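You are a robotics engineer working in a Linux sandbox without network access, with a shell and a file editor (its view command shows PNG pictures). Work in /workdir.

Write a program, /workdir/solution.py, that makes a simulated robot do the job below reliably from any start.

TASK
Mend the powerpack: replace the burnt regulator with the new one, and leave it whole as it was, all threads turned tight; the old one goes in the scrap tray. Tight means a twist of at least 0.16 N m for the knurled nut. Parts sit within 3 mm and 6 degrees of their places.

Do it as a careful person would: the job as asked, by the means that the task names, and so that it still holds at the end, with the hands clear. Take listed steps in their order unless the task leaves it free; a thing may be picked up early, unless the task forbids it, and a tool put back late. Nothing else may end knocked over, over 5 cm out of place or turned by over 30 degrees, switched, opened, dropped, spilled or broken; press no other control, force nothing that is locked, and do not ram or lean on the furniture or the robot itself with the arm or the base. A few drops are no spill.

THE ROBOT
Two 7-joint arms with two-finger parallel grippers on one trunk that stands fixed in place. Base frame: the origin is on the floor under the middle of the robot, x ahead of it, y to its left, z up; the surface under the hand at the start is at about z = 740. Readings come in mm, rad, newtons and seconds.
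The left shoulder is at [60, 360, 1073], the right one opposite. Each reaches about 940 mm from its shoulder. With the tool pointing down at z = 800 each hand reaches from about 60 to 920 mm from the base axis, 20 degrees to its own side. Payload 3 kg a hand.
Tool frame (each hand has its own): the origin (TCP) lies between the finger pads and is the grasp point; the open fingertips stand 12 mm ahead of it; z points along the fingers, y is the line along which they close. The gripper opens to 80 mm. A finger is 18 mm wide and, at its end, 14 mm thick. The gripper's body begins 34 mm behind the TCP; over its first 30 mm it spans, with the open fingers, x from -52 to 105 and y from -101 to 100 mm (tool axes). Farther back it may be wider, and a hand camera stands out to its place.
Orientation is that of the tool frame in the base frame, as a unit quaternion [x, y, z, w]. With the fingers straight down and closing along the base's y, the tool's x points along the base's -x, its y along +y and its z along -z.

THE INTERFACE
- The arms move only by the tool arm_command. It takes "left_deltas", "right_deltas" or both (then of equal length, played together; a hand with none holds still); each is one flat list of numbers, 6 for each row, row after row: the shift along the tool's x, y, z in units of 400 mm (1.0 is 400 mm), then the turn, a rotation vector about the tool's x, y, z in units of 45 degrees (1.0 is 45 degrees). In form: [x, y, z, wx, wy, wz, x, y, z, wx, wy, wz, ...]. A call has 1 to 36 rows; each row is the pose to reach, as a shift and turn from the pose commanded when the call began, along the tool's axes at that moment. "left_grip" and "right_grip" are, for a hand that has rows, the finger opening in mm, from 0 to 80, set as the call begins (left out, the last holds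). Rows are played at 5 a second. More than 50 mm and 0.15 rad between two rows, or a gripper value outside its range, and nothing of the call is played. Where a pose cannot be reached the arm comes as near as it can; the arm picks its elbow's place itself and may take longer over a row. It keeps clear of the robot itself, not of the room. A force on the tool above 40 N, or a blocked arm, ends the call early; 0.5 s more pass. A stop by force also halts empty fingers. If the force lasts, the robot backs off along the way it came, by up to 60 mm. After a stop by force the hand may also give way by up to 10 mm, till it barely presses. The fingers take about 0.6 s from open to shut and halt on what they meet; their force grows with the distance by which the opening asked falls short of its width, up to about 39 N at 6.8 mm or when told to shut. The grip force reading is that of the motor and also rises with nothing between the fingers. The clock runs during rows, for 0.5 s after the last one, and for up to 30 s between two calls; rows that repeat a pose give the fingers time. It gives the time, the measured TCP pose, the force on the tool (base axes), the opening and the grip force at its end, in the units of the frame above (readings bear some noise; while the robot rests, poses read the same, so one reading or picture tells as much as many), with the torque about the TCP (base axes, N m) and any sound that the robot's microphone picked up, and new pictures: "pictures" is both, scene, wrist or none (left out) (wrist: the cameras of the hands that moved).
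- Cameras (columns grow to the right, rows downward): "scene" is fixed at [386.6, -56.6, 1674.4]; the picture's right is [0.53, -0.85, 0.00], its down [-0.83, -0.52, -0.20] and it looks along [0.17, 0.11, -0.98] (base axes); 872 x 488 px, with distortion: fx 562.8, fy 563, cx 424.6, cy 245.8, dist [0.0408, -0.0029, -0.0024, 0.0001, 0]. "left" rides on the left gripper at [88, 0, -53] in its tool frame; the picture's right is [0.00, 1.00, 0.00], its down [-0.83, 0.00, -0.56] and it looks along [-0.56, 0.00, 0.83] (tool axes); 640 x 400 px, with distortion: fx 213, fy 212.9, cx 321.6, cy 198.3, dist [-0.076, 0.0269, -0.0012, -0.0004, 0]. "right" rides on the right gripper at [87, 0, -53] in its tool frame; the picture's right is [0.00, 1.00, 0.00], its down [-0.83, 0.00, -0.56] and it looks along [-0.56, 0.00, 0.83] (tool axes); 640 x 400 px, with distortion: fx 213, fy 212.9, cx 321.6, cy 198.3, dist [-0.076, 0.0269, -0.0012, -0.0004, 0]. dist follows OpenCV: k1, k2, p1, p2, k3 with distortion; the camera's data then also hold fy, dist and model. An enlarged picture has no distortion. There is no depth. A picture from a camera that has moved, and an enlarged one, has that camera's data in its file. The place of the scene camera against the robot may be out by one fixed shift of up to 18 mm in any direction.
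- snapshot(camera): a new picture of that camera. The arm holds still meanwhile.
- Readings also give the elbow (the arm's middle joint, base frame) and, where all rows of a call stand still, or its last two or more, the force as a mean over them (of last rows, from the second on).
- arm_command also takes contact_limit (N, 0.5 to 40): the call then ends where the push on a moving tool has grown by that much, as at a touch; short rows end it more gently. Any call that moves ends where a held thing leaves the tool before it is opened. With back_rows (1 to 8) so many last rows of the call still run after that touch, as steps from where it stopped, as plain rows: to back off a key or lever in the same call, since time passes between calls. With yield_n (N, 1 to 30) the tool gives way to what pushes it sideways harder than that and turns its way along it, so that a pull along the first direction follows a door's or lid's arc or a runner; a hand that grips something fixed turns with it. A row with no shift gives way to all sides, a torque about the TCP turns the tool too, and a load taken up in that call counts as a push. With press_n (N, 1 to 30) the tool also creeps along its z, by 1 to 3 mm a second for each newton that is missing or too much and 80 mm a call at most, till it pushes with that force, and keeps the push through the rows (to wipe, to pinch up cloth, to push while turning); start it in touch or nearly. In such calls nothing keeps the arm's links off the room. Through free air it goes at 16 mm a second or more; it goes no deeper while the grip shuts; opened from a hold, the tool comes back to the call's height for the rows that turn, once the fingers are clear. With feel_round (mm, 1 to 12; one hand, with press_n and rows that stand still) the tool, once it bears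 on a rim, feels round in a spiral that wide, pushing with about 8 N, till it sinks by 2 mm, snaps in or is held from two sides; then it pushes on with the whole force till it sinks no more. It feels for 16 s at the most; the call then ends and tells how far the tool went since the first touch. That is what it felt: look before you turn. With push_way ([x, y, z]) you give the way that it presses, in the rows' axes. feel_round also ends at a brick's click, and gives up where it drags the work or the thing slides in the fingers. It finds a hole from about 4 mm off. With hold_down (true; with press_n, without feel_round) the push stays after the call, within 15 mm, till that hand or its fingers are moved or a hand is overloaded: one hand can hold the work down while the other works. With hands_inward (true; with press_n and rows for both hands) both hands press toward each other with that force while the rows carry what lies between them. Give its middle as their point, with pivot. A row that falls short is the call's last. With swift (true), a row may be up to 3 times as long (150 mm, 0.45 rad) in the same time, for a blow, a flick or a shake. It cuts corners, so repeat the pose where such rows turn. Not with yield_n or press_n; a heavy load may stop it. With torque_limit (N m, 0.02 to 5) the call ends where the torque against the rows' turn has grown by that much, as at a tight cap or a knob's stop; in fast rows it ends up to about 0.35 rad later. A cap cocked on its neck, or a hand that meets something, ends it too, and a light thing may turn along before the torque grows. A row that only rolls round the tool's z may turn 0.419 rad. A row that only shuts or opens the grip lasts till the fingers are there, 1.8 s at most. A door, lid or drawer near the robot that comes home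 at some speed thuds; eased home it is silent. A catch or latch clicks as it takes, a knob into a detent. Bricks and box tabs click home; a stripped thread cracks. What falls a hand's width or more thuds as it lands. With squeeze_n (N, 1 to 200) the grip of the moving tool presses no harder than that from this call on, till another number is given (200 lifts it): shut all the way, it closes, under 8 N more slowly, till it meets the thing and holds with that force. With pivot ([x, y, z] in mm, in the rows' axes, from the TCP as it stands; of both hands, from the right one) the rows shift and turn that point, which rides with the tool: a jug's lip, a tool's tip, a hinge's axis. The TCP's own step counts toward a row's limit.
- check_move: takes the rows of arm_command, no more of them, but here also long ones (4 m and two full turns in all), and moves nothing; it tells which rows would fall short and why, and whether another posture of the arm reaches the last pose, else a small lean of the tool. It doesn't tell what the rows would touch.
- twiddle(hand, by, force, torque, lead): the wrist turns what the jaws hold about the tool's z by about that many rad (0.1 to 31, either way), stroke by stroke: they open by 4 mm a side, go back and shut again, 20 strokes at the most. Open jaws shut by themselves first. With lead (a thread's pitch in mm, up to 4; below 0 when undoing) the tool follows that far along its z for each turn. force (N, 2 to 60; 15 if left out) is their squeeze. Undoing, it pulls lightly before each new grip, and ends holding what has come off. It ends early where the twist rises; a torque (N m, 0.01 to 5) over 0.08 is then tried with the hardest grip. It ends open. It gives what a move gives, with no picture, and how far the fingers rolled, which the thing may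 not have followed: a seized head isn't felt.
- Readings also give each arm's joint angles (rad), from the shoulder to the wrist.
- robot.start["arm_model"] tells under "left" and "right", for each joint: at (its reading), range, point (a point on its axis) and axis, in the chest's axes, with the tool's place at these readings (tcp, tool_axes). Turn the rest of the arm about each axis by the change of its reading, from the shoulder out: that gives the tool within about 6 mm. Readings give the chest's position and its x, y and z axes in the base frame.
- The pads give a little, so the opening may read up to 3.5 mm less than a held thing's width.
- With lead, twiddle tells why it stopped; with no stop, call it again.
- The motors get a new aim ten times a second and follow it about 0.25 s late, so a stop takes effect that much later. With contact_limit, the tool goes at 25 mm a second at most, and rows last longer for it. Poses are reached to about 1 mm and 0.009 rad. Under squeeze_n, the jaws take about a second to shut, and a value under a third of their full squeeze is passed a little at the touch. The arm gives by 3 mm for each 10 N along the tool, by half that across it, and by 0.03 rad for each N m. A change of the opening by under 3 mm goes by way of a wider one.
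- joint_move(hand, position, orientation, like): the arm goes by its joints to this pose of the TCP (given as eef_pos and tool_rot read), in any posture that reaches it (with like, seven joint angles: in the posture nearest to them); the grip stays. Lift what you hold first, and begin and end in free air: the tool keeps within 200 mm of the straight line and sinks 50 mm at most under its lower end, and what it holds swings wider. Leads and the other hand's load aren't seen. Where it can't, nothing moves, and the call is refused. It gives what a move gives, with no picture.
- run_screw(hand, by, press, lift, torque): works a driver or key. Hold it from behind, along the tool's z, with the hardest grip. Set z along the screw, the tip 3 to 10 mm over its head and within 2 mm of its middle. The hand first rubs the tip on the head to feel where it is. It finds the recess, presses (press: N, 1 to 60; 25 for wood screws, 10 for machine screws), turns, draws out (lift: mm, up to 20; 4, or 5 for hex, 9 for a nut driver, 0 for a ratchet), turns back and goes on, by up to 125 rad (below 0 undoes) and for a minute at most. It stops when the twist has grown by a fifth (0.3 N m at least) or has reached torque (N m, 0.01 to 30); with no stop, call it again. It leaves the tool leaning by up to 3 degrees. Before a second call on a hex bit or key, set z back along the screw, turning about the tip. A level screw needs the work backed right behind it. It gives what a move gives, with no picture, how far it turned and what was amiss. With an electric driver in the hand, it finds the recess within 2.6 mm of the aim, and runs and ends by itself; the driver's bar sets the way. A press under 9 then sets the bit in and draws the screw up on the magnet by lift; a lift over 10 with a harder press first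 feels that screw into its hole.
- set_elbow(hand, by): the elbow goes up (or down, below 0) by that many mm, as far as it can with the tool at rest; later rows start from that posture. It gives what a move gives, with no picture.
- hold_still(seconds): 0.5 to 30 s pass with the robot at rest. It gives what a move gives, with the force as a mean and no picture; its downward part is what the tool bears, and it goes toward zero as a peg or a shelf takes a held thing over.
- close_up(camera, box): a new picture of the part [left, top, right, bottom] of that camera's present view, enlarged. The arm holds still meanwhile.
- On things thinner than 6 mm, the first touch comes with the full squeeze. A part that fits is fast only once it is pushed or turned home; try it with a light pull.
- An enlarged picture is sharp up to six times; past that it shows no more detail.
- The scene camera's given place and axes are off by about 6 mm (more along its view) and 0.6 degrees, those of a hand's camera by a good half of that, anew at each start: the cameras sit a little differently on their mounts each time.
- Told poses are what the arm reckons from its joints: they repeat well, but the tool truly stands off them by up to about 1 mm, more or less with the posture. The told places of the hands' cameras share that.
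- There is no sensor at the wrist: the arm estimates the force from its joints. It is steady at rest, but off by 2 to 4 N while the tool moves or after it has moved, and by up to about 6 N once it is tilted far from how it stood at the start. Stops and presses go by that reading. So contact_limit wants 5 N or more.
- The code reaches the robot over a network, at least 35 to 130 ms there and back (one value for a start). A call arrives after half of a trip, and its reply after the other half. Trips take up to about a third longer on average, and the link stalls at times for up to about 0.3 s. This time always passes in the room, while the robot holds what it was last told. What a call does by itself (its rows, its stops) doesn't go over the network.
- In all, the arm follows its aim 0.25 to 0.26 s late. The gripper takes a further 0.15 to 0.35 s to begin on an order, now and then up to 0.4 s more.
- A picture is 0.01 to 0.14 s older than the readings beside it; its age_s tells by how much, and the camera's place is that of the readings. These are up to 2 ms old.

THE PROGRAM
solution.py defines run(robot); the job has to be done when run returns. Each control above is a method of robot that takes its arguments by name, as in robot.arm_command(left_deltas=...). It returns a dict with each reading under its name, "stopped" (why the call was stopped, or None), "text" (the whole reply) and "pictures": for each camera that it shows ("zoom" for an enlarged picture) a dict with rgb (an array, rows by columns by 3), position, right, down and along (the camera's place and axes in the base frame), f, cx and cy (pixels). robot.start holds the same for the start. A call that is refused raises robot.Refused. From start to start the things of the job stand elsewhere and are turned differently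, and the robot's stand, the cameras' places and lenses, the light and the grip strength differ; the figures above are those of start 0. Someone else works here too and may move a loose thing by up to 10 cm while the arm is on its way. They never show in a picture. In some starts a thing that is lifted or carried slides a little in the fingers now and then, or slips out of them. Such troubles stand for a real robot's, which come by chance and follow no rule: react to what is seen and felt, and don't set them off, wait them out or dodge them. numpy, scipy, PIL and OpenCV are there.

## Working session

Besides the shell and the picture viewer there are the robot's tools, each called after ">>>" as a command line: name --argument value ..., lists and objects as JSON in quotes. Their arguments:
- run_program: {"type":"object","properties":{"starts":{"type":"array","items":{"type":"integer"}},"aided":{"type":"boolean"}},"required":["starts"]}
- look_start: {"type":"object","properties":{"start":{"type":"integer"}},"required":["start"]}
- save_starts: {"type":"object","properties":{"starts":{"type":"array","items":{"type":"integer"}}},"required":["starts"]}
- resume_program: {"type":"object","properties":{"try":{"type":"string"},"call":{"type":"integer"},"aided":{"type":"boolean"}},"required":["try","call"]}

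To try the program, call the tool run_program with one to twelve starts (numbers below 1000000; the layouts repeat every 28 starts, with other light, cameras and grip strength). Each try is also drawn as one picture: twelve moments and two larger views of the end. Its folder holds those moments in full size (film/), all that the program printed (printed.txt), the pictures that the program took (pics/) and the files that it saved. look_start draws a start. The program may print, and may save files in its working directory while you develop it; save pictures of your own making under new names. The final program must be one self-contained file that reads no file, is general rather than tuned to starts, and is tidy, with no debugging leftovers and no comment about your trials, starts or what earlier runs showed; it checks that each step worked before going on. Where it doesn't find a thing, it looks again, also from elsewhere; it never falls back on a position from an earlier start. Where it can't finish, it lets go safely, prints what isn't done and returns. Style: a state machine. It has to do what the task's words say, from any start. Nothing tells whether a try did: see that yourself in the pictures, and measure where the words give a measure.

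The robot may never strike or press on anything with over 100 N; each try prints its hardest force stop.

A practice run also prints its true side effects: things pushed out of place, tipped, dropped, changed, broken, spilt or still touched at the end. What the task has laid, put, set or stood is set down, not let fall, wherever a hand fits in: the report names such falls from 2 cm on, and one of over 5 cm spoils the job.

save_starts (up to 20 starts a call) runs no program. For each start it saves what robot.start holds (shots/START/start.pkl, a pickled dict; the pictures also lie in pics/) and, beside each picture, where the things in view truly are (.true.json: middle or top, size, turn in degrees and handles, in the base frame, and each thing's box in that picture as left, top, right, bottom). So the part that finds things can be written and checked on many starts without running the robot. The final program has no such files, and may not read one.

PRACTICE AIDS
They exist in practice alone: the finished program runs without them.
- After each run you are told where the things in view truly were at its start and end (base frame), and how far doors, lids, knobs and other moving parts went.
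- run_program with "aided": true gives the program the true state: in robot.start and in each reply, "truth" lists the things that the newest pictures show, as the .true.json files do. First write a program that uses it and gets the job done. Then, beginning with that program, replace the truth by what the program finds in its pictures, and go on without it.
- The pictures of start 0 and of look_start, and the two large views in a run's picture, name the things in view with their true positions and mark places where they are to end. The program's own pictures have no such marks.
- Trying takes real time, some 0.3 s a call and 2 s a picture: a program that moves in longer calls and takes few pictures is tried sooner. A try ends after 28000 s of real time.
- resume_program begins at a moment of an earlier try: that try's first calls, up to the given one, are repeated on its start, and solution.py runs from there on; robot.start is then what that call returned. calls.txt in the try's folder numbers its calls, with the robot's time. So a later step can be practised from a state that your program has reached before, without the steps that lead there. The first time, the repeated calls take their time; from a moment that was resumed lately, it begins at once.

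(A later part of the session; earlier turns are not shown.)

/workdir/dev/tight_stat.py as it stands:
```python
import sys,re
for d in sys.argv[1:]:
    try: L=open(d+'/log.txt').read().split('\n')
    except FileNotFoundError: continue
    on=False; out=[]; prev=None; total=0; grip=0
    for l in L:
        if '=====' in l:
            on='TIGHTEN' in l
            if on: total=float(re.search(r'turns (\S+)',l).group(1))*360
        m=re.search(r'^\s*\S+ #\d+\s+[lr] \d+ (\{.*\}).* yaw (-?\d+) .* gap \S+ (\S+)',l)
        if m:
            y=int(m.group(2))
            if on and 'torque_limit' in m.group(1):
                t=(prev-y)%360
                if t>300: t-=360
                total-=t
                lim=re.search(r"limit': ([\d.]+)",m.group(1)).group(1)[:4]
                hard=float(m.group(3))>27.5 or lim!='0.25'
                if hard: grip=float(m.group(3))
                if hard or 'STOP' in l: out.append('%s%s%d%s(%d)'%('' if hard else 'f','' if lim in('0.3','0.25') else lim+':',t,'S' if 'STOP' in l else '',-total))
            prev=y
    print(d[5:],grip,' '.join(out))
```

>>> run_program --starts '[112,120,128,134,135,139,113,121,125,130,138,132]' --aided true

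```text
start 112: the program ran to its end; ended at 621 s after 479 calls; force stops 0; side effects: none; picture: runs/030_start112/film.png
truly, at the start (base frame, mm): powerpack base middle [741.0, -23.0, 776.0], turned -160.0 degrees; new regulator middle [471.0, 40.0, 748.0], turned -61.0 degrees; powerpack cover middle [741.0, -23.0, 785.0], turned -160.0 degrees; knurled nut middle [755.0, -19.0, 812.0], turned -160.0 degrees; scrap top [639.0, 126.0, 744.0], turned -7.0 degrees; scrap tray middle [639.0, 126.0, 752.0], turned -7.0 degrees
truly, at the end (base frame, mm): powerpack base middle [740.0, -24.0, 776.0], turned -160.0 degrees; new regulator middle [697.0, -40.0, 769.0], turned -160.0 degrees; powerpack cover middle [740.0, -24.0, 785.0], turned -160.0 degrees; knurled nut middle [753.0, -19.0, 812.0], turned 173.0 degrees; burnt regulator middle [637.0, 126.0, 752.0], turned 173.0 degrees; scrap top [639.0, 126.0, 744.0], turned -7.0 degrees
The powerpack is mended.

start 120: the program ran to its end; ended at 535 s after 396 calls; force stops 0; side effects: none; picture: runs/030_start120/film.png
truly, at the start (base frame, mm): powerpack base middle [624.0, -116.0, 776.0], turned -130.0 degrees; new regulator middle [440.0, -28.0, 748.0], turned 142.0 degrees; powerpack cover middle [624.0, -116.0, 785.0], turned -130.0 degrees; knurled nut middle [633.0, -105.0, 812.0], turned -130.0 degrees; scrap top [564.0, 56.0, 744.0], turned -44.0 degrees; scrap tray middle [564.0, 56.0, 752.0], turned -44.0 degrees
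truly, at the end (base frame, mm): powerpack base middle [623.0, -116.0, 776.0], turned -131.0 degrees; new regulator middle [594.0, -151.0, 769.0], turned -131.0 degrees; powerpack cover middle [624.0, -116.0, 785.0], turned -131.0 degrees; knurled nut middle [633.0, -105.0, 812.0], turned -177.0 degrees; burnt regulator middle [563.0, 57.0, 752.0], turned 136.0 degrees; scrap top [564.0, 56.0, 744.0], turned -44.0 degrees
The powerpack is mended.

start 128: the program ran to its end; ended at 535 s after 390 calls; force stops 0; side effects: none; picture: runs/030_start128/film.png
truly, at the start (base frame, mm): powerpack base middle [752.0, -119.0, 776.0], turned -148.0 degrees; new regulator middle [662.0, 55.0, 748.0], turned 88.0 degrees; powerpack cover middle [752.0, -119.0, 785.0], turned -148.0 degrees; knurled nut middle [764.0, -111.0, 812.0], turned -148.0 degrees; scrap top [824.0, 159.0, 744.0], turned -135.0 degrees; scrap tray middle [824.0, 159.0, 752.0], turned -135.0 degrees
truly, at the end (base frame, mm): powerpack base middle [752.0, -121.0, 776.0], turned -148.0 degrees; new regulator middle [713.0, -144.0, 769.0], turned -148.0 degrees; powerpack cover middle [753.0, -121.0, 785.0], turned -148.0 degrees; knurled nut middle [764.0, -113.0, 812.0], turned -156.0 degrees; burnt regulator middle [810.0, 146.0, 752.0], turned 135.0 degrees; scrap top [824.0, 159.0, 744.0], turned -135.0 degrees
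Setback while trying to seat the new regulator: the new regulator has slipped from the fingers.
The powerpack is mended.

start 134: the program ran to its end; ended at 492 s after 352 calls; force stops 0; side effects: none; picture: runs/030_start134/film.png
truly, at the start (base frame, mm): powerpack base middle [625.0, -77.0, 776.0], turned -99.0 degrees; new regulator middle [625.0, -261.0, 748.0], turned 144.0 degrees; powerpack cover middle [625.0, -77.0, 785.0], turned -99.0 degrees; knurled nut middle [627.0, -63.0, 812.0], turned -99.0 degrees; scrap top [764.0, 83.0, 744.0], turned -120.0 degrees; scrap tray middle [764.0, 83.0, 752.0], turned -120.0 degrees
truly, at the end (base frame, mm): powerpack base middle [625.0, -77.0, 776.0], turned -99.0 degrees; new regulator middle [618.0, -122.0, 769.0], turned -99.0 degrees; powerpack cover middle [625.0, -78.0, 785.0], turned -99.0 degrees; knurled nut middle [627.0, -64.0, 812.0], turned 34.0 degrees; burnt regulator middle [755.0, 68.0, 752.0], turned -30.0 degrees; scrap top [764.0, 83.0, 744.0], turned -120.0 degrees
The powerpack is mended.

start 135: the program ran to its end; ended at 562 s after 385 calls; force stops 0; side effects: none; picture: runs/030_start135/film.png
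truly, at the start (base frame, mm): powerpack base middle [649.0, 53.0, 776.0], turned -151.0 degrees; new regulator middle [707.0, -176.0, 748.0], turned -151.0 degrees; powerpack cover middle [649.0, 53.0, 785.0], turned -151.0 degrees; knurled nut middle [661.0, 60.0, 812.0], turned -151.0 degrees; scrap top [824.0, 159.0, 744.0], turned -135.0 degrees
truly, at the end (base frame, mm): powerpack base middle [649.0, 53.0, 776.0], turned -151.0 degrees; new regulator middle [609.0, 31.0, 769.0], turned -151.0 degrees; powerpack cover middle [649.0, 53.0, 785.0], turned -151.0 degrees; knurled nut middle [661.0, 60.0, 812.0], turned -118.0 degrees; burnt regulator middle [816.0, 153.0, 752.0], turned -151.0 degrees; scrap top [824.0, 159.0, 744.0], turned -135.0 degrees
The powerpack is mended.

start 139: the program ran to its end; ended at 540 s after 374 calls; force stops 0; side effects: none; picture: runs/030_start139/film.png
truly, at the start (base frame, mm): powerpack base middle [786.0, -69.0, 776.0], turned -151.0 degrees; new regulator middle [579.0, 36.0, 748.0], turned -163.0 degrees; powerpack cover middle [786.0, -69.0, 785.0], turned -151.0 degrees; knurled nut middle [798.0, -63.0, 812.0], turned -151.0 degrees; scrap top [824.0, 159.0, 744.0], turned -135.0 degrees; scrap tray middle [824.0, 159.0, 752.0], turned -135.0 degrees
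truly, at the end (base frame, mm): powerpack base middle [786.0, -70.0, 776.0], turned -151.0 degrees; new regulator middle [746.0, -92.0, 769.0], turned -151.0 degrees; powerpack cover middle [786.0, -71.0, 785.0], turned -151.0 degrees; knurled nut middle [798.0, -64.0, 812.0], turned 165.0 degrees; burnt regulator middle [811.0, 146.0, 752.0], turned 135.0 degrees; scrap top [824.0, 159.0, 744.0], turned -135.0 degrees
The powerpack is mended.

start 113: the program ran to its end; ended at 513 s after 403 calls; force stops 0; side effects: none; picture: runs/030_start113/film.png
truly, at the start (base frame, mm): powerpack base middle [638.0, -39.0, 776.0], turned -177.0 degrees; new regulator middle [394.0, 18.0, 748.0], turned -143.0 degrees; powerpack cover middle [638.0, -39.0, 785.0], turned -177.0 degrees; knurled nut middle [652.0, -38.0, 812.0], turned -177.0 degrees; scrap top [503.0, 106.0, 744.0], turned -131.0 degrees; scrap tray middle [503.0, 106.0, 752.0], turned -131.0 degrees
truly, at the end (base frame, mm): powerpack base middle [638.0, -39.0, 776.0], turned -177.0 degrees; new regulator middle [593.0, -42.0, 769.0], turned -177.0 degrees; powerpack cover middle [638.0, -39.0, 785.0], turned -177.0 degrees; knurled nut middle [652.0, -38.0, 812.0], turned -153.0 degrees; burnt regulator middle [503.0, 105.0, 752.0], turned -131.0 degrees; scrap top [503.0, 106.0, 744.0], turned -131.0 degrees
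The powerpack is mended.

start 121: the program ran to its end; ended at 599 s after 439 calls; force stops 0; side effects: none; picture: runs/030_start121/film.png
truly, at the start (base frame, mm): powerpack base middle [483.0, -459.0, 776.0], turned 139.0 degrees; new regulator middle [402.0, -331.0, 748.0], turned -24.0 degrees; powerpack cover middle [483.0, -459.0, 785.0], turned 139.0 degrees; knurled nut middle [494.0, -469.0, 812.0], turned 139.0 degrees; scrap top [745.0, -420.0, 744.0], turned 180.0 degrees
truly, at the end (base frame, mm): powerpack base middle [484.0, -460.0, 776.0], turned 139.0 degrees; new regulator middle [450.0, -430.0, 769.0], turned 139.0 degrees; powerpack cover middle [484.0, -460.0, 785.0], turned 139.0 degrees; knurled nut middle [494.0, -469.0, 812.0], turned 131.0 degrees; burnt regulator middle [744.0, -419.0, 752.0], turned 180.0 degrees; scrap top [745.0, -420.0, 744.0], turned 180.0 degrees
Setback while trying to seat the new regulator: the right arm stopped lifting the new regulator: stopped in row 5 (right hand): the held thing left the tool; the commanded pose is now the measured one.
Setback while trying to seat the new regulator: the right arm stopped lifting the new regulator: stopped in row 5 (right hand): the held thing left the tool; the commanded pose is now the measured one.
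Setback while trying to start the nut on its thread: the right arm stopped lowering the knurled nut: stopped in row 7 (right hand): the arm was blocked; the commanded pose is now the measured one.
The powerpack is mended.

start 125: the program ran to its end; ended at 503 s after 367 calls; force stops 0; side effects: none; picture: runs/030_start125/film.png
truly, at the start (base frame, mm): powerpack base middle [629.0, -95.0, 776.0], turned -95.0 degrees; new regulator middle [475.0, 11.0, 748.0], turned 175.0 degrees; powerpack cover middle [629.0, -95.0, 785.0], turned -95.0 degrees; knurled nut middle [630.0, -81.0, 812.0], turned -95.0 degrees; scrap top [737.0, 113.0, 744.0], turned -3.0 degrees; scrap tray middle [737.0, 113.0, 752.0], turned -3.0 degrees
truly, at the end (base frame, mm): powerpack base middle [629.0, -95.0, 776.0], turned -95.0 degrees; new regulator middle [626.0, -141.0, 769.0], turned -95.0 degrees; heat sink middle [625.0, -141.0, 788.0], turned -95.0 degrees; powerpack cover middle [630.0, -95.0, 785.0], turned -94.0 degrees; knurled nut middle [630.0, -81.0, 812.0], turned -15.0 degrees; burnt regulator middle [736.0, 113.0, 752.0], turned -3.0 degrees; scrap top [737.0, 113.0, 744.0], turned -3.0 degrees
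Setback while trying to seat the heat sink: the left arm stopped lifting the heat sink: stopped in row 5 (left hand): the held thing left the tool; the commanded pose is now the measured one.
The powerpack is mended.

start 130: the program ran to its end; ended at 572 s after 452 calls; force stops 0; side effects: none; picture: runs/030_start130/film.png
truly, at the start (base frame, mm): powerpack base middle [659.0, -173.0, 776.0], turned -140.0 degrees; new regulator middle [534.0, -109.0, 748.0], turned 45.0 degrees; powerpack cover middle [660.0, -173.0, 785.0], turned -140.0 degrees; knurled nut middle [670.0, -164.0, 812.0], turned -140.0 degrees; scrap top [696.0, 76.0, 744.0], turned -147.0 degrees; scrap tray middle [696.0, 76.0, 752.0], turned -147.0 degrees
truly, at the end (base frame, mm): powerpack base middle [660.0, -173.0, 776.0], turned -141.0 degrees; new regulator middle [624.0, -202.0, 769.0], turned -141.0 degrees; powerpack cover middle [660.0, -174.0, 785.0], turned -141.0 degrees; knurled nut middle [671.0, -165.0, 812.0], turned -37.0 degrees; burnt regulator middle [689.0, 70.0, 752.0], turned -147.0 degrees; scrap top [696.0, 76.0, 744.0], turned -147.0 degrees
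The powerpack is mended.

start 138: the program ran to its end; ended at 546 s after 384 calls; force stops 0; side effects: none; picture: runs/030_start138/film.png
truly, at the start (base frame, mm): powerpack base middle [739.0, -51.0, 776.0], turned -73.0 degrees; new regulator middle [592.0, -199.0, 748.0], turned 120.0 degrees; powerpack cover middle [739.0, -51.0, 785.0], turned -73.0 degrees; knurled nut middle [735.0, -37.0, 812.0], turned -73.0 degrees; scrap top [894.0, 89.0, 744.0], turned -135.0 degrees; scrap tray middle [894.0, 89.0, 752.0], turned -135.0 degrees
truly, at the end (base frame, mm): powerpack base middle [740.0, -51.0, 776.0], turned -74.0 degrees; new regulator middle [753.0, -94.0, 769.0], turned -74.0 degrees; powerpack cover middle [741.0, -51.0, 785.0], turned -74.0 degrees; knurled nut middle [736.0, -37.0, 812.0], turned -96.0 degrees; burnt regulator middle [876.0, 80.0, 752.0], turned 134.0 degrees; scrap top [894.0, 89.0, 744.0], turned -135.0 degrees
Setback while trying to seat the heat sink: the heat sink was not where it had been seen.
The powerpack is mended.

start 132: the program ran to its end; ended at 549 s after 401 calls; force stops 0; side effects: none; picture: runs/030_start132/film.png
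truly, at the start (base frame, mm): powerpack base middle [667.0, -27.0, 776.0], turned -98.0 degrees; new regulator middle [539.0, -159.0, 748.0], turned -167.0 degrees; powerpack cover middle [667.0, -27.0, 785.0], turned -98.0 degrees; knurled nut middle [669.0, -13.0, 812.0], turned -98.0 degrees; scrap top [551.0, 80.0, 744.0], turned 44.0 degrees; scrap tray middle [551.0, 80.0, 752.0], turned 44.0 degrees
truly, at the end (base frame, mm): powerpack base middle [667.0, -27.0, 776.0], turned -97.0 degrees; new regulator middle [662.0, -73.0, 769.0], turned -97.0 degrees; powerpack cover middle [667.0, -27.0, 785.0], turned -97.0 degrees; knurled nut middle [669.0, -13.0, 812.0], turned -179.0 degrees; burnt regulator middle [538.0, 68.0, 752.0], turned -46.0 degrees; scrap top [551.0, 80.0, 744.0], turned 44.0 degrees
The powerpack is mended.
```

```bash
cd /workdir; python3 dev/sum.py runs/030_start* | cut -c1-260; python3 dev/tight_stat.py runs/030*
```

```text
### 030_start112  620.7 #479 END real 999
   SURVEY #6 glance new regulator share 0.87/67 m31 step [0.3 1.9 0.1] -0.3 ERR [2.2 0.3 0.1] yaw 0.5 tilt 0.1/0
   SURVEY #7 glance scrap tray share 0.61/44 m9 step [1.0 2.3 0.2] 0.8 ERR [-1.3 0.9 0.2] yaw 0.1 tilt 0.0/0
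   SURVEY #8 glance scrap tray share 0.59/44 m8 step [0.8 -7.5 0.0] 0.9 ERR [4.9 1.7 0.0] yaw 0.1 tilt 0.2/0
   FIT_NEW #250 l 22 {cl: 9} [697.9 -39.7 779.2] yaw 21 F [-1.3 -1.0 0.7] Tz 0.07 gap 33.3 22.5 J[0.1 1.2 0.7 1.2 -0.8 1.0 -1.9] E[368 269 1132] STOP row 22 (left hand): the force on the tool changed by as much as was ask
   START_NUT #318 r 11 {cl: 9} [753.3 -19.5 825.1] yaw -168 F [-0.7 -0.1 0.6] Tz 0.01 gap 22.7 26.2 J[0.8 1.1 -0.6 1.0 0.6 1.1 0.0] E[317 -171 1142] STOP row 11 (right hand): the force on the tool changed by as much as was 
### 030_start113  513.0 #403 END real 894
   SURVEY #5 glance cover share 0.98/132 m76 step [2.1 5.9 0.0] -4.8 ERR [1.9 -1.3 0.0] yaw -0.4 tilt 0.1/0
   UNDO_NUT #127 load knurled nut share 0.72/40 step [-0.1 0.2 -1.0] [0.1 0.2 -0.0] ERR [-1.9 0.2 0.7] yaw 0.0 tilt 0.3/0
   FIT_COVER #255 l 14 {cl: 9} [591.1 -42.4 817.9] yaw -177 F [-0.1 -0.7 3.1] Tz -0.08 gap 39.5 38.4 J[0.6 0.7 0.1 1.7 -0.1 0.7 0.7] E[278 207 1262] STOP row 14 (left hand): the force on the tool changed by as much as was a
   START_NUT #277 l 11 {cl: 9} [652.1 -38.7 824.9] yaw -163 F [-0.3 -0.2 1.2] Tz 0.08 gap 22.8 23.3 J[0.6 0.8 0.0 1.5 -0.0 0.8 0.9] E[297 201 1232] STOP row 11 (left hand): the force on the tool changed by as much as was as
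### 030_start120  535.1 #396 END real 902
   MAKE_ROOM #7 roomier [-3 -42 0 0 0 -15]
   MAKE_ROOM #18 l 12 {cl: 10} [605.8 -76.6 820.4] yaw 125 F [1.3 0.1 -9.7] Tz 0.03 gap 23.1 32.6 J[0.4 0.8 0.3 1.7 -0.3 0.5 -0.1] E[304 233 1250] STOP row 12 (left hand): the force on the tool changed by as much as was ask
   SCRAP_OLD #174 glance scrap tray share 1.00/34 m20 step [-0.4 0.8 -0.0] -0.0 ERR [-1.6 1.9 -0.4] yaw 0.5 tilt 0.1/0 load
   FIT_NEW #201 l 22 {cl: 9} [557.2 -111.5 779.2] yaw -145 F [0.5 0.1 1.6] Tz -0.08 gap 33.3 22.6 J[0.8 0.8 -0.0 1.6 0.0 0.7 1.4] E[268 161 1228] STOP row 22 (left hand): the force on the tool changed by as much as was as
   FIT_COVER #232 glance cover share 1.00/144 m86 step [0.2 1.0 -0.0] 0.1 ERR [-0.4 2.0 -0.5] yaw 0.1 tilt 0.1/0
   FIT_COVER #244 l 14 {cl: 9} [556.9 -111.9 818.0] yaw -144 F [-0.2 0.1 2.5] Tz 0.05 gap 39.6 33.0 J[0.8 0.7 0.0 1.6 -0.0 0.8 1.4] E[261 172 1249] STOP row 14 (left hand): the force on the tool changed by as much as was as
   START_NUT #266 l 11 {cl: 9} [605.4 -77.1 824.7] yaw -158 F [-0.9 -0.5 1.9] Tz 0.21 gap 23.4 22.7 J[0.6 0.8 0.0 1.6 -0.0 0.8 1.1] E[282 190 1242] STOP row 10 (left hand): the force on the tool changed by as much as was as
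   PUT_BACK #391 l 12 {cl: 10} [632.1 -104.1 821.0] yaw 140 F [-1.8 1.1 -8.1] Tz -0.01 gap 22.6 33.1 J[0.5 0.8 0.2 1.5 -0.3 0.6 0.1] E[305 207 1225] STOP row 12 (left hand): the force on the tool changed by as much as was 
### 030_start121  598.6 #439 END real 1005
   SURVEY #1 calibrate left True share 0.86 [0.93 3.01 -2.09]
   SURVEY #5 glance cover share 1.00/132 m79 step [4.1 0.4 0.7] -3.6 ERR [3.1 -0.5 0.7] yaw -0.2 tilt 0.5/0
   SURVEY #6 glance new regulator share 1.00/67 m40 step [-0.3 0.2 0.3] -1.1 ERR [2.0 0.5 0.3] yaw 0.3 tilt 0.1/0
   SURVEY #7 glance scrap tray share 0.52/44 m5 step [3.9 2.7 -0.0] 0.2
   UNDO_NUT #102 glance knurled nut share 0.76/46 m16 step [0.8 0.6 0.1] -0.0 ERR [1.9 0.4 0.1] yaw 0.0 tilt 0.0/0
   SCRAP_OLD #142 TRUTH moved powerpack cover [359.0, -507.0, 773.0] -41.0 -> [333.0, -465.0, 773.0] -41.0 0
   FIT_NEW #174 r 5 {} [402.0 -331.3 852.8] yaw 156 F [0.6 -0.3 0.3] Tz 0.00 gap 8.1 0.1 J[-0.9 -0.2 1.2 2.9 0.5 0.4 0.2] E[104 -291 1389] STOP row 5 (right hand): the held thing left the tool; the commanded pose is now t
   FIT_NEW #174 !!!!! SETBACK the right arm stopped lifting the new regulator: row 5 (right hand): the held thing left the tool; the commanded pose is now the measured one
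   FIT_NEW #186 r 5 {} [390.6 -358.8 864.1] yaw -117 F [1.5 -0.1 -1.2] Tz -0.15 gap 23.0 0.0 J[-1.0 -0.1 1.2 2.7 -0.4 0.8 -0.6] E[124 -316 1390] STOP row 5 (right hand): the held thing left the tool; the commanded pose is
   FIT_NEW #186 !!!!! SETBACK the right arm stopped lifting the new regulator: row 5 (right hand): the held thing left the tool; the commanded pose is now the measured one
   FIT_NEW #188 glance heat sink share 0.16/106 NONE m-26 step [5.2 6.4 0.0] -1.7 ERR [-402.8 -114.1 0.0] yaw -50.8 tilt 0.0/0
   FIT_NEW #189 glance heat sink share 0.13/104 NONE m-31 step [7.6 4.2 -0.0] 7.5 ERR [-130.9 -326.8 -0.0] yaw -4.1 tilt 0.1/0
   FIT_NEW #190 glance heat sink share 0.15/106 NONE m-26 step [0.2 0.9 -0.0] 3.6 ERR [-110.9 -207.2 -0.0] yaw 44.5 tilt 0.1/0
   FIT_NEW #199 glance cover share 0.98/132 m76 step [0.1 -2.5 0.3] -2.9 ERR [2.0 -0.1 0.3] yaw 0.5 tilt 0.3/0
   FIT_NEW #201 glance knurled nut share 0.14/44 NONE m-12 step [-5.4 -3.5 -0.0] -0.0 ERR [-343.9 122.0 -0.0] yaw 0.0 tilt 0.0/0
   FIT_NEW #202 glance knurled nut share 0.36/47 NONE m-9 step [2.9 -1.8 0.0] 0.0 ERR [-120.2 -140.7 0.0] yaw 0.0 tilt 0.0/0
   FIT_NEW #203 glance knurled nut share 0.80/46 m19 step [-2.5 -1.4 -0.0] -0.0 ERR [3.7 0.4 -0.0] yaw 0.0 tilt 0.0/0
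   FIT_NEW #207 glance scrap tray share 0.92/24 m12 step [1.8 1.2 0.0] 0.1 ERR [2.8 -0.2 0.0] yaw -0.0 tilt 0.0/0
   FIT_NEW #212 plan new regulator right turn -90 lean 0 skew 0 cost 28 RELAY [536 -315 740]
   FIT_NEW #247 r 22 {cl: 9} [450.3 -430.1 779.4] yaw 139 F [1.5 -1.4 1.3] Tz 0.13 gap 33.4 26.2 J[-0.8 0.3 0.5 2.7 -0.7 0.2 1.1] E[209 -459 1346] STOP row 22 (right hand): the force on the tool changed by as much as was 
   FIT_SINK #269 r 12 {cl: 9} [450.5 -430.5 797.2] yaw 139 F [1.0 -2.1 -0.7] Tz 0.15 gap 37.5 26.2 J[-0.9 0.3 0.6 2.7 -0.7 0.3 1.0] E[191 -458 1356] STOP row 12 (right hand): the force on the tool changed by as much as was
   FIT_COVER #292 r 14 {cl: 9} [449.6 -429.8 819.4] yaw 138 F [1.2 -0.4 2.5] Tz 0.21 gap 39.3 43.5 J[-2.3 -0.3 2.2 2.7 0.6 0.3 0.1] E[194 -303 1365] STOP row 14 (right hand): the force on the tool changed by as much as was 
   START_NUT #303 glance knurled nut share 0.80/46 m18 step [0.2 0.1 0.4] -0.0 ERR [2.0 -0.1 0.4] yaw 0.0 tilt 0.0/0
   START_NUT #308 load knurled nut share 0.79/42 step [0.0 0.0 1.2] [0.1 0.2 0.0] ERR [2.2 -1.4 -0.4] yaw 0.0 tilt 0.2/0
   START_NUT #312 r 13 {cl: 8} [495.6 -471.3 876.7] yaw -124 F [1.0 -0.8 0.0] Tz 0.04 gap 23.5 21.4 J[-1.7 0.5 1.3 2.5 -0.8 0.7 -0.7] E[123 -523 1349] STOP row 7 (right hand): the arm was blocked; the commanded pose is now 
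   START_NUT #312 !!!!! SETBACK the right arm stopped lowering the knurled nut: row 7 (right hand): the arm was blocked; the commanded pose is now the measured one
   START_NUT #314 load knurled nut share 0.79/42 step [0.1 0.0 -0.1] [0.0 -0.3 0.0] ERR [2.2 -1.3 0.0] yaw 0.0 tilt 0.4/0
   START_NUT #316 load knurled nut share 0.81/42 step [0.1 0.0 -0.1] [0.0 -0.1 0.0] ERR [2.2 -0.2 -0.2] yaw 0.0 tilt 0.5/0
   START_NUT #332 load knurled nut share 0.73/41 step [-0.2 0.1 0.8] [0.0 0.9 0.0] ERR [3.4 -0.7 -0.9] yaw 0.0 tilt 0.8/0
   START_NUT #338 r 11 {cl: 9} [495.6 -468.5 824.6] yaw -123 F [0.1 -1.9 0.2] Tz 0.08 gap 23.0 25.0 J[-1.4 0.5 1.0 2.5 -0.9 0.6 -0.6] E[163 -532 1331] STOP row 11 (right hand): the force on the tool changed by as much as wa
   START_NUT #338 lower knurled nut height -1.3 off [-0.4 -1.1 -1.3 0.1 -0.1 -0.1]
### 030_start125  503.1 #367 END real 883
   FIT_SINK #200 l 5 {} [579.2 97.7 854.6] yaw 161 F [-0.3 -0.6 0.4] Tz 0.04 gap 5.8 0.2 J[0.4 0.4 0.1 2.1 -0.1 0.6 0.2] E[248 278 1327] STOP row 5 (left hand): the held thing left the tool; the commanded pose is now the
   FIT_SINK #200 !!!!! SETBACK the left arm stopped lifting the heat sink: row 5 (left hand): the held thing left the tool; the commanded pose is now the measured one
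   START_NUT #266 l 11 {cl: 9} [630.2 -80.7 825.3] yaw -176 F [-0.6 -0.1 0.8] Tz 0.13 gap 22.8 22.1 J[0.6 0.8 0.1 1.5 -0.0 0.9 0.7] E[294 189 1223] STOP row 11 (left hand): the force on the tool changed by as much as was as
### 030_start128  534.6 #390 END real 927
   SURVEY #7 glance scrap tray share 0.75/44 m15 step [-1.6 2.9 0.4] 0.2 ERR [1.7 -1.9 0.4] yaw 0.0 tilt 0.4/0
   MAKE_ROOM #7 roomier [-9 -41 0 0 0 0]
   MAKE_ROOM #18 r 12 {cl: 10} [751.0 -74.9 819.3] yaw 122 F [-0.2 1.5 -10.7] Tz 0.09 gap 23.3 39.0 J[0.4 0.9 0.0 1.3 -0.0 0.9 1.4] E[343 -249 1193] STOP row 12 (right hand): the force on the tool changed by as much as was 
   SCRAP_OLD #165 glance scrap tray share 0.77/44 m15 step [-3.6 1.5 0.3] 0.0 ERR [-1.9 -0.4 0.7] yaw 0.1 tilt 0.3/0 load
   SCRAP_OLD #170 lower burnt regulator height -1.3 off [-0.5 -0.1 -1.3 -0.0 0.0 -0.3]
   SCRAP_OLD #175 glance scrap tray share 0.77/44 m15 step [-0.1 -0.2 0.1] -0.1 ERR [-2.0 -0.6 0.8] yaw -0.0 tilt 0.2/0
   FIT_NEW #189 !!!!! SETBACK the new regulator has slipped from the fingers
   FIT_NEW #189 load new regulator share 1.00/61 step [0.0 0.0 0.0] [0.0 0.0 0.0] ERR [-1.5 3.4 58.5] yaw 4.4 tilt 0.3/17
   FIT_SINK #229 glance powerpack base share 0.91/46 m23 step [-2.1 -1.3 -0.0] -0.0 ERR [-2.3 -2.6 0.0] yaw 0.0 tilt 0.0/0 load
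   FIT_SINK #232 r 12 {cl: 9} [698.9 -106.7 795.6] yaw -148 F [0.3 0.4 1.8] Tz -0.02 gap 37.7 22.6 J[0.8 0.9 -0.5 1.6 0.6 0.8 -0.5] E[289 -178 1218] STOP row 12 (right hand): the force on the tool changed by as much as was
   START_NUT #275 r 11 {cl: 9} [749.9 -74.8 825.1] yaw -81 F [-0.4 0.2 2.0] Tz -0.04 gap 22.9 20.9 J[0.6 1.0 -0.3 1.3 0.3 0.9 -1.5] E[322 -205 1191] STOP row 11 (right hand): the force on the tool changed by as much as was 
   PUT_BACK #385 r 12 {cl: 10} [764.7 -114.0 819.4] yaw 122 F [-2.2 0.9 -11.5] Tz 0.16 gap 22.9 39.2 J[0.7 1.0 -0.6 1.3 0.6 1.0 1.1] E[318 -187 1173] STOP row 12 (right hand): the force on the tool changed by as much as wa
### 030_start130  572.1 #452 END real 964
   SURVEY #7 glance scrap tray share 0.91/44 m21 step [-1.3 1.3 0.0] 3.2 ERR [-2.1 0.1 0.0] yaw -179.8 tilt 0.2/0
   SCRAP_OLD #201 glance scrap tray share 1.00/34 m20 step [2.1 -1.7 -0.3] -0.1 ERR [-0.0 -1.6 -0.3] yaw -179.8 tilt 0.1/0 load
   SCRAP_OLD #211 glance scrap tray share 0.95/44 m24 step [1.3 0.8 -0.1] 0.0 ERR [1.3 -0.8 -0.4] yaw -179.8 tilt 0.0/0
   FIT_NEW #211 plan new regulator right turn 180 lean 0 skew 0 cost 23 RELAY [535 -108 740]
   FIT_NEW #246 r 22 {cl: 9} [624.8 -202.9 779.5] yaw -140 F [-1.0 1.3 1.2] Tz 0.09 gap 33.3 25.8 J[-0.1 0.7 0.4 2.0 -0.5 0.5 -0.1] E[314 -364 1278] STOP row 22 (right hand): the force on the tool changed by as much as wa
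   FIT_SINK #268 r 12 {cl: 9} [625.0 -202.5 796.7] yaw -141 F [-1.0 0.2 3.7] Tz 0.05 gap 37.5 25.7 J[-0.2 0.6 0.4 2.1 -0.4 0.6 -0.1] E[305 -365 1288] STOP row 12 (right hand): the force on the tool changed by as much as wa
   FIT_COVER #289 r 14 {cl: 9} [624.1 -203.6 817.8] yaw -141 F [-2.7 0.6 1.4] Tz 0.20 gap 39.4 44.2 J[-0.2 0.6 0.4 2.1 -0.4 0.6 -0.1] E[294 -363 1301] STOP row 14 (right hand): the force on the tool changed by as much as wa
   START_NUT #311 r 11 {cl: 9} [670.5 -165.5 824.9] yaw -166 F [-2.0 0.4 0.2] Tz 0.04 gap 22.8 26.5 J[-0.0 0.7 0.3 1.9 -0.3 0.7 0.3] E[314 -337 1277] STOP row 11 (right hand): the force on the tool changed by as much as was
### 030_start132  548.7 #401 END real 934
   SURVEY #7 glance scrap tray share 0.73/44 m14 step [-1.0 0.8 -0.3] -1.3 ERR [-1.2 0.0 -0.3] yaw 179.7 tilt 0.0/0
   SURVEY #8 glance scrap tray share 0.66/44 m11 step [1.2 0.4 0.4] -1.1 ERR [-1.2 1.7 0.4] yaw 179.9 tilt 0.4/0
   MAKE_ROOM #8 roomier [-6 -27 0 0 0 -15]
   MAKE_ROOM #19 r 12 {cl: 10} [645.3 -3.4 819.8] yaw -113 F [0.5 1.0 -11.3] Tz 0.29 gap 23.2 37.8 J[0.4 0.8 0.2 1.6 -0.2 0.8 -0.5] E[310 -244 1249] STOP row 12 (right hand): the force on the tool changed by as much as was 
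   SCRAP_OLD #166 glance scrap tray share 0.91/35 m18 step [0.7 0.5 -0.2] 0.1 ERR [-0.5 0.5 -0.4] yaw 179.8 tilt 0.1/0 load
   SCRAP_OLD #176 glance scrap tray share 0.73/44 m14 step [-0.3 -0.1 -0.2] -0.1 ERR [-0.8 0.4 -0.6] yaw 179.6 tilt 0.1/0
   FIT_COVER #236 l 14 {cl: 9} [621.4 -61.7 817.4] yaw 67 F [0.5 -0.4 0.3] Tz 0.03 gap 39.6 38.0 J[0.4 0.8 0.2 1.6 -0.3 0.8 -1.2] E[309 221 1232] STOP row 14 (left hand): the force on the tool changed by as much as was aske
   START_NUT #258 l 11 {cl: 9} [644.4 -5.0 825.3] yaw 164 F [1.2 -1.4 1.9] Tz -0.32 gap 22.9 22.2 J[0.6 0.7 -0.0 1.6 0.0 0.8 0.3] E[289 211 1251] STOP row 11 (left hand): the force on the tool changed by as much as was aske
   PUT_BACK #368 l 12 {cl: 10} [669.4 -12.9 819.4] yaw 172 F [2.5 -0.8 -13.1] Tz -0.06 gap 22.8 37.5 J[0.5 0.8 0.1 1.5 -0.1 0.8 0.4] E[310 216 1226] STOP row 12 (left hand): the force on the tool changed by as much as was 
### 030_start134  491.6 #352 END real 855
   SURVEY #7 glance scrap tray share 0.75/44 m15 step [-3.2 2.3 0.0] -0.3 ERR [2.6 0.3 0.0] yaw -0.2 tilt 0.2/0
   START_NUT #251 l 11 {cl: 9} [627.6 -63.8 825.1] yaw 179 F [0.6 -0.4 0.9] Tz 0.18 gap 23.0 22.4 J[0.8 0.8 -0.2 1.5 0.2 0.8 0.5] E[271 168 1232] STOP row 11 (left hand): the force on the tool changed by as much as was aske
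### 030_start135  561.8 #385 END real 934
   FIT_NEW #163 plan new regulator right turn -90 lean 0 skew 0 cost 44 RELAY [667 -172 740]
   FIT_NEW #177 load new regulator share 1.00/62 step [-0.8 -0.1 6.2] [-0.2 0.3 -0.1] ERR [-0.9 0.8 -0.7] yaw -0.0 tilt 0.4/0
   FIT_NEW #196 glance powerpack base share 0.98/46 m27 step [-1.9 -1.2 -0.3] -0.0 ERR [-2.3 -1.5 -0.4] yaw -0.2 tilt 0.1/0 load
   FIT_COVER #242 r 14 {cl: 9} [607.9 30.1 817.4] yaw -151 F [-0.7 0.2 -0.4] Tz 0.06 gap 39.3 41.3 J[0.1 0.8 0.5 1.7 -0.6 0.8 0.4] E[329 -278 1239] STOP row 14 (right hand): the force on the tool changed by as much as was a
   START_NUT #247 plan knurled nut left turn 45 lean 0 skew 0 cost 19 RELAY [498 -46 740]
   START_NUT #284 r 11 {cl: 9} [660.1 59.9 825.5] yaw -64 F [0.9 1.2 -0.7] Tz -0.02 gap 23.2 25.6 J[0.1 1.1 0.8 1.3 -0.8 1.1 -1.0] E[360 -279 1174] STOP row 10 (right hand): the force on the tool changed by as much as was a
### 030_start138  545.7 #384 END real 907
   SURVEY #5 glance cover share 0.96/132 m74 step [2.1 2.5 0.2] 2.0 ERR [1.9 0.0 0.2] yaw -0.0 tilt 0.1/0
   SURVEY #7 glance scrap tray share 0.61/44 m9 step [-4.4 2.8 -0.1] 0.3 ERR [1.7 0.3 -0.1] yaw 0.3 tilt 0.0/0
   SCRAP_OLD #138 plan burnt regulator right turn 0 lean 0 skew 0 cost 42 RELAY [591 -27 740]
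   FIT_NEW #199 r 22 {cl: 9} [753.1 -94.3 779.3] yaw -73 F [0.7 -0.6 1.4] Tz 0.06 gap 33.4 22.2 J[0.3 1.0 0.1 1.3 -0.1 0.9 -1.5] E[354 -259 1175] STOP row 22 (right hand): the force on the tool changed by as much as was a
   FIT_SINK #209 TRUTH moved heat sink [534.0, -130.0, 751.0] -148.0 -> [464.0, -153.0, 751.0] -153.0 0
   FIT_SINK #210 glance heat sink share 0.00/106 NONE m-inf step [0.0 0.0 0.0] 0.0 ERR [70.3 23.8 0.3] yaw 4.6 tilt 0.2/0
   FIT_SINK #212 !!!!! SETBACK the heat sink was not where it had been seen
   FIT_SINK #231 r 12 {cl: 9} [752.8 -93.6 804.5] yaw -73 F [0.7 -1.3 0.1] Tz 0.09 gap 37.6 21.5 J[0.3 0.9 0.1 1.3 -0.1 0.9 -1.5] E[348 -261 1192] STOP row 9 (right hand): the force on the tool changed by as much as was as
   FIT_SINK #231 lower heat sink height 7.5 off [-0.3 0.0 7.5 -0.0 -0.1 0.1]
   FIT_SINK #235 r 12 {cl: 9} [753.0 -92.3 805.7] yaw -73 F [0.2 0.0 0.7] Tz 0.00 gap 37.6 22.0 J[0.3 0.9 0.1 1.3 -0.1 0.9 -1.5] E[348 -262 1193] STOP row 9 (right hand): the force on the tool changed by as much as was ask
   FIT_SINK #235 lower heat sink height 8.7 off [-0.7 0.6 8.7 0.1 0.1 0.1]
   START_NUT #282 r 11 {cl: 9} [735.5 -36.4 825.3] yaw -19 F [-1.8 -2.0 1.1] Tz 0.04 gap 22.8 23.0 J[0.3 1.0 0.3 1.3 -0.3 0.9 -2.2] E[348 -260 1191] STOP row 9 (right hand): the force on the tool changed by as much as was a
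### 030_start139  539.6 #374 END real 932
   SURVEY #5 glance cover share 1.00/140 m84 step [-1.6 1.4 0.6] -1.1 ERR [0.2 -1.9 0.6] yaw -0.0 tilt 0.2/0
   SURVEY #7 glance scrap tray share 0.52/44 m5 step [2.0 -1.6 -0.1] -0.3 ERR [5.7 -5.8 -0.1] yaw -0.2 tilt 0.0/0
   MAKE_ROOM #8 roomier [28 -32 0 0 0 0]
   MAKE_ROOM #19 r 12 {cl: 10} [759.1 -49.8 822.2] yaw 134 F [1.4 0.9 -11.2] Tz 0.01 gap 22.6 34.6 J[0.5 1.0 -0.1 1.3 -0.3 0.8 1.5] E[325 -209 1189] STOP row 12 (right hand): the force on the tool changed by as much as was 
   FIT_NEW #194 r 22 {cl: 9} [707.6 -79.5 779.0] yaw -151 F [-0.8 1.1 1.6] Tz 0.12 gap 33.3 20.2 J[0.3 0.9 0.1 1.5 -0.2 0.8 -0.0] E[340 -263 1210] STOP row 22 (right hand): the force on the tool changed by as much as was 
   FIT_SINK #210 load heat sink share 0.64/87 step [-0.0 -0.1 -0.2] [-0.3 -0.2 0.1] ERR [0.6 -0.2 0.1] yaw -0.5 tilt 0.1/0
   FIT_COVER #237 r 14 {cl: 9} [706.6 -79.4 819.1] yaw -150 F [0.4 1.1 0.6] Tz 0.13 gap 39.5 33.7 J[0.3 0.8 0.1 1.5 -0.1 0.8 -0.0] E[329 -265 1233] STOP row 14 (right hand): the force on the tool changed by as much as was a
   START_NUT #259 r 11 {cl: 9} [759.4 -50.4 824.9] yaw -85 F [0.6 0.7 2.0] Tz 0.17 gap 22.9 20.6 J[0.2 1.0 0.3 1.2 -0.3 1.0 -1.1] E[358 -269 1170] STOP row 10 (right hand): the force on the tool changed by as much as was as
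   PUT_BACK #369 r 12 {cl: 10} [800.0 -65.2 822.0] yaw 134 F [1.5 1.2 -11.9] Tz -0.04 gap 23.1 34.5 J[0.6 1.1 -0.3 1.1 -0.1 0.9 1.3] E[333 -195 1145] STOP row 12 (right hand): the force on the tool changed by as much as wa
030_start112 32.0 19S(26) 2S(28) 10S(38) 0.44:7S(45)
030_start113 38.5 33S(39) 4S(43) 3S(46) 0.44:8S(54)
030_start120 32.9 49S(55) 18S(73) 2S(75) 0.44:15(90)
030_start121 43.7 48S(64) 26S(90) 0S(90) 0.44:4S(94)
030_start125 44.2 25S(31) 2S(33) 1S(34) 0.44:4S(38)
030_start128 39.2 9S(22) 19S(41) 2S(43) 0.44:14(57)
030_start130 43.8 30S(36) 1S(37) 1S(38) 0.44:9S(47)
030_start132 37.9 43S(48) 14S(62) 15S(77) 0.44:14(91)
030_start134 32.8 23S(28) 8S(36) 5S(41) 0.44:14S(55)
030_start135 40.5 36S(41) 6S(47) 6S(53) 0.44:11S(64)
030_start138 37.4 40S(45) 4S(49) 4S(53) 0.44:4S(57)
030_start139 34.1 32S(37) 2S(39) 2S(41) 0.44:9S(50)
```

```bash
cd /workdir; cat > dev/joints.py <<'E'
import sys,re,numpy as np
for d in sys.argv[1:]:
    J={'l':[],'r':[]}
    for l in open(d+'/log.txt'):
        m=re.search(r'#\d+\s+([lr]) \d+ .*J\[(.*?)\] E\[(.*?)\]',l)
        if m: J[m.group(1)].append([float(x) for x in (m.group(2)+' '+m.group(3)).split()])
    print(d[5:],*['| %s '%h+' '.join('j%d %.1f..%.1f'%(k+1,np.array(J[h])[:,k].min(),np.array(J[h])[:,k].max()) for k in (0,2,4,5))+' ez %d'%np.array(J[h])[:,9].min() for h in 'lr' if J[h]])
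E
python3 dev/joints.py runs/030*; grep -E "^ *\S+ #(27[0-9]|28[0-9]|29[0-9]|30[0-9]|31[0-9]) " runs/030_start121/log.txt | grep -E " r [0-9]+ " | sed -E "s/F \[.*gap \S+ \S+//; s/\{[^}]*\}//" | cut -c1-130; python3 - <<'E'
import pickle
s=pickle.load(open('/workdir/shots/900/start.pkl','rb')); print(s['arm_model']['right']['range'], s['right_joint angles'])
E
```

```text
030_start112 | l j1 -0.0..0.4 j3 0.1..0.8 j5 -0.8..0.1 j6 0.4..1.5 ez 1132 | r j1 0.3..1.4 j3 -0.7..0.3 j5 -0.3..0.7 j6 0.3..1.5 ez 1133
030_start113 | l j1 0.2..0.8 j3 -0.2..0.4 j5 -0.4..0.2 j6 0.2..1.5 ez 1214 | r j1 0.2..0.2 j3 0.1..0.1 j5 0.1..0.1 j6 1.5..1.5 ez 1313
030_start120 | l j1 -0.1..0.8 j3 0.0..0.5 j5 -0.5..0.1 j6 0.4..1.5 ez 1223 | r j1 0.1..0.1 j3 0.2..0.2 j5 0.1..0.1 j6 1.5..1.5 ez 1310
030_start121 | l j1 0.4..0.4 j3 -0.1..-0.1 j5 -0.0..-0.0 j6 1.5..1.5 ez 1316 | r j1 -2.3..-0.1 j3 -0.2..2.2 j5 -1.1..0.6 j6 0.1..1.7 ez 1215
030_start125 | l j1 -0.0..0.6 j3 -0.0..0.7 j5 -0.7..0.1 j6 0.4..1.5 ez 1153 | r j1 -0.2..0.3 j3 0.1..0.7 j5 -0.6..0.2 j6 0.3..1.5 ez 1261
030_start128 | l j1 -0.3..0.5 j3 0.1..0.6 j5 -0.5..0.4 j6 0.8..1.6 ez 1118 | r j1 0.1..1.6 j3 -1.0..0.5 j5 -0.5..1.0 j6 0.4..1.6 ez 1130
030_start130 | l j1 0.4..0.4 j3 -0.0..-0.0 j5 -0.0..-0.0 j6 1.5..1.5 ez 1315 | r j1 -0.5..0.5 j3 -0.2..1.0 j5 -1.0..0.2 j6 0.4..1.5 ez 1128
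030_start132 | l j1 0.1..0.7 j3 -0.0..0.6 j5 -0.6..0.1 j6 0.3..1.5 ez 1169 | r j1 0.1..0.6 j3 -0.1..0.4 j5 -0.4..0.1 j6 0.3..1.5 ez 1234
030_start134 | l j1 0.2..0.8 j3 -0.2..0.4 j5 -0.4..0.2 j6 0.5..1.5 ez 1149 | r j1 0.1..0.9 j3 -0.6..0.2 j5 0.1..0.4 j6 0.3..1.5 ez 1268
030_start135 | l j1 0.1..0.8 j3 -0.3..0.4 j5 -0.4..0.2 j6 0.4..1.5 ez 1141 | r j1 -0.4..0.4 j3 0.2..0.8 j5 -0.8..0.4 j6 0.5..1.6 ez 1165
030_start138 | l j1 -0.1..0.4 j3 0.1..0.6 j5 -0.8..0.3 j6 0.4..1.5 ez 1070 | r j1 -0.0..0.8 j3 -0.5..0.6 j5 -0.6..0.5 j6 0.2..1.5 ez 1168
030_start139 | l j1 -0.3..0.5 j3 0.1..0.6 j5 -0.6..0.4 j6 0.8..1.6 ez 1125 | r j1 0.1..0.7 j3 -0.3..0.5 j5 -0.5..0.2 j6 0.5..1.5 ez 1144
 345.9 #271   r 1  [450.8 -430.2 797.3] yaw 139  J[-0.9 0.3 0.6 2.7 -0.7 0.3 1.0] E[191 -459 1356]   
 347.4 #272   r 3  [450.9 -430.6 818.8] yaw 139  J[-1.0 0.2 0.8 2.7 -0.5 0.3 0.9] E[173 -441 1369]   
 348.3 #273   r 2  [450.7 -429.6 866.2] yaw 139  J[-1.2 -0.0 1.1 2.7 0.1 0.4 0.5] E[137 -362 1390]   
 349.8 #275   r 1  [449.1 -428.9 889.7] yaw 139  J[-1.2 -0.2 1.1 2.7 0.3 0.5 0.3] E[119 -317 1391]   
 354.7 #277   r 20  [380.9 -486.6 879.4] yaw -64  J[-0.7 -0.2 0.4 2.9 0.2 0.4 -2.5] E[87 -342 1398]   
 355.9 #278   r 3  [370.6 -495.5 878.1] yaw -40  J[-0.7 -0.2 0.3 2.9 0.2 0.4 -3.0] E[83 -344 1398]   
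 357.4 #280   r 4  [368.7 -495.4 830.2] yaw -40  J[-0.7 -0.0 0.3 2.9 0.0 0.2 -2.9] E[132 -389 1390]   
 359.3 #282   r 6  [368.7 -495.0 808.3] yaw -40  J[-0.7 0.1 0.3 2.9 -0.2 0.2 -2.7] E[153 -414 1381]   
 361.0 #283   r 1  [368.6 -495.1 808.0] yaw -41  J[-0.7 0.1 0.3 2.9 -0.2 0.2 -2.7] E[154 -414 1381]   
 362.0 #284   r 2  [368.8 -495.1 813.7] yaw -41  J[-0.8 0.1 0.3 2.9 -0.1 0.2 -2.8] E[148 -408 1384]   
 363.6 #285   r 5  [368.7 -494.5 901.7] yaw -41  J[-0.7 -0.3 0.4 2.9 0.2 0.5 -3.0] E[60 -321 1397]   
 368.4 #287   r 20  [439.8 -439.1 902.7] yaw 162  J[-1.2 -0.3 1.0 2.7 0.5 0.6 -0.2] E[107 -290 1389]   
 369.6 #288   r 3  [449.7 -430.6 903.1] yaw 139  J[-1.3 -0.3 1.2 2.7 0.5 0.6 0.2] E[113 -278 1385]   
 373.4 #290   r 15  [449.5 -429.7 834.6] yaw 138  J[-2.2 -0.2 2.1 2.7 0.5 0.3 0.2] E[177 -316 1375]   
 377.1 #292   r 14  [449.6 -429.8 819.4] yaw 138  J[-2.3 -0.3 2.2 2.7 0.6 0.3 0.1] E[194 -303 1365]  STOP stopped in row 14 (right
 378.5 #294   r 1  [449.6 -429.7 819.3] yaw 138  J[-2.3 -0.3 2.2 2.7 0.6 0.3 0.1] E[194 -303 1365]   
 379.9 #295   r 3  [449.7 -429.4 841.4] yaw 138  J[-2.1 -0.2 2.0 2.7 0.4 0.4 0.2] E[169 -320 1378]   
 381.2 #296   r 2  [449.6 -430.1 888.9] yaw 138  J[-2.2 0.2 1.9 2.7 -0.4 0.5 0.9] E[98 -442 1387]   
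 382.9 #298   r 4  [494.8 -470.2 895.6] yaw 169  J[-1.7 0.2 1.4 2.6 -0.4 0.6 0.2] E[127 -452 1379]   
 384.8 #300   r 6  [602.5 -362.3 847.3] yaw 180  J[-0.9 0.6 0.9 2.2 -0.7 0.7 0.5] E[241 -496 1309]   
 386.7 #302   r 5  [600.9 -363.3 776.4] yaw 180  J[-0.8 0.7 0.7 2.2 -0.9 0.6 0.6] E[276 -507 1269]   
 388.6 #304   r 6  [600.7 -363.0 755.3] yaw -180  J[-0.8 0.8 0.7 2.1 -0.9 0.6 0.6] E[286 -508 1256]   
 390.4 #305   r 1  [601.0 -363.2 755.3] yaw -180  J[-0.8 0.8 0.7 2.1 -0.9 0.6 0.6] E[286 -507 1256]   
 391.3 #306   r 2  [601.1 -363.0 761.3] yaw -180  J[-0.8 0.8 0.7 2.1 -0.9 0.6 0.6] E[284 -507 1260]   
 392.9 #307   r 5  [601.2 -363.4 849.2] yaw 180  J[-0.9 0.6 0.9 2.2 -0.7 0.7 0.5] E[238 -495 1311]   
 395.2 #309   r 8  [495.7 -468.9 896.3] yaw -123  J[-1.8 0.5 1.5 2.5 -0.8 0.7 -0.7] E[106 -531 1347]   
 398.4 #312   r 13  [495.6 -471.3 876.7] yaw -124  J[-1.7 0.5 1.3 2.5 -0.8 0.7 -0.7] E[123 -523 1349]  STOP stopped in row 7 (righ
 400.7 #313   r 8  [600.5 -363.3 850.6] yaw 177  J[-0.9 0.5 0.9 2.2 -0.7 0.7 0.5] E[239 -485 1316]   ['hardest press of base, trun
 405.2 #315   r 19  [600.4 -362.3 761.3] yaw 176  J[-0.7 0.7 0.7 2.2 -0.9 0.6 0.7] E[285 -497 1266]   ['hardest press of base, tru
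 407.4 #317   r 8  [601.1 -362.8 755.3] yaw 177  J[-0.7 0.7 0.7 2.1 -0.9 0.6 0.7] E[289 -497 1261]  STOP stopped in row 8 (right h
 408.6 #318   r 1  [601.0 -362.8 755.3] yaw 177  J[-0.7 0.7 0.7 2.1 -0.9 0.6 0.7] E[289 -497 1261]   ['hardest press of base, trun
 410.1 #319   r 3  [600.5 -362.9 777.3] yaw 177  J[-0.8 0.7 0.7 2.2 -0.8 0.6 0.6] E[278 -494 1276]   ['hardest press of base, trun
[[-2.86234, 2.86234], [-1.72788, 1.72788], [-2.86234, 2.86234], [0.10472, 3.03687], [-2.86234, 2.86234], [-0.57596, 3.12414], [-3.64774, 2.07694]] [0.105, -0.45, 0.126, 2.477, 0.059, 1.112, 0.192]
```

```bash
cd /workdir; grep -n "hardest press" runs/030_start121/log.txt | head -2 | cut -c1-600; grep -l "hardest press" runs/0[123]*/log.txt; grep -n -B1 -A3 "^312\|^ *312" runs/030_start121/calls.txt | cut -c1-400 | head; python3 - <<'E'
import pickle,numpy as np
from glob import glob
s=pickle.load(open('/workdir/shots/900/start.pkl','rb')); print(np.round(s['arm_model']['right']['point'],0)); print(np.round(s['arm_model']['right']['axis'],2))
E
```

```text
348: 398.4 #312   r 13 {'contact_limit': 8} [495.6 -471.3 876.7] yaw -124 F [1.0 -0.8 0.0] Tz 0.04 gap 23.5 21.4 J[-1.7 0.5 1.3 2.5 -0.8 0.7 -0.7] E[123 -523 1349]  STOP stopped in row 7 (right hand): the arm was blocked; the commanded pose is now the measured ['the right forearm leant on something, up to 48 N', 'hardest press of base, trunk or arm so far: 46 N', 'stops so far: 1']
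350: 400.7 #313   r 8 {} [600.5 -363.3 850.6] yaw 177 F [0.9 -1.6 0.7] Tz 0.02 gap 23.5 21.6 J[-0.9 0.5 0.9 2.2 -0.7 0.7 0.5] E[239 -485 1316]   ['hardest press of base, trunk or arm so far: 46 N', 'stops so far: 1']
runs/030_start121/log.txt
311-311 395.4 s close_up
312:312 398.4 s arm_command
313-313 400.7 s arm_command
314-314 400.7 s close_up
315-315 405.2 s arm_command
[[  60. -360.    0.]
 [  60. -360.    0.]
 [ -77. -374.  284.]
 [  -5. -356.  320.]
 [ 368. -279.  224.]
 [ 368. -279.  224.]
 [ 455. -263.  117.]]
[[ 0.    0.    1.  ]
 [-0.1   0.99  0.  ]
 [-0.43 -0.05  0.9 ]
 [-0.22  0.98 -0.05]
 [ 0.88  0.17 -0.44]
 [-0.19  0.98 -0.  ]
 [ 0.   -0.   -1.  ]]
```

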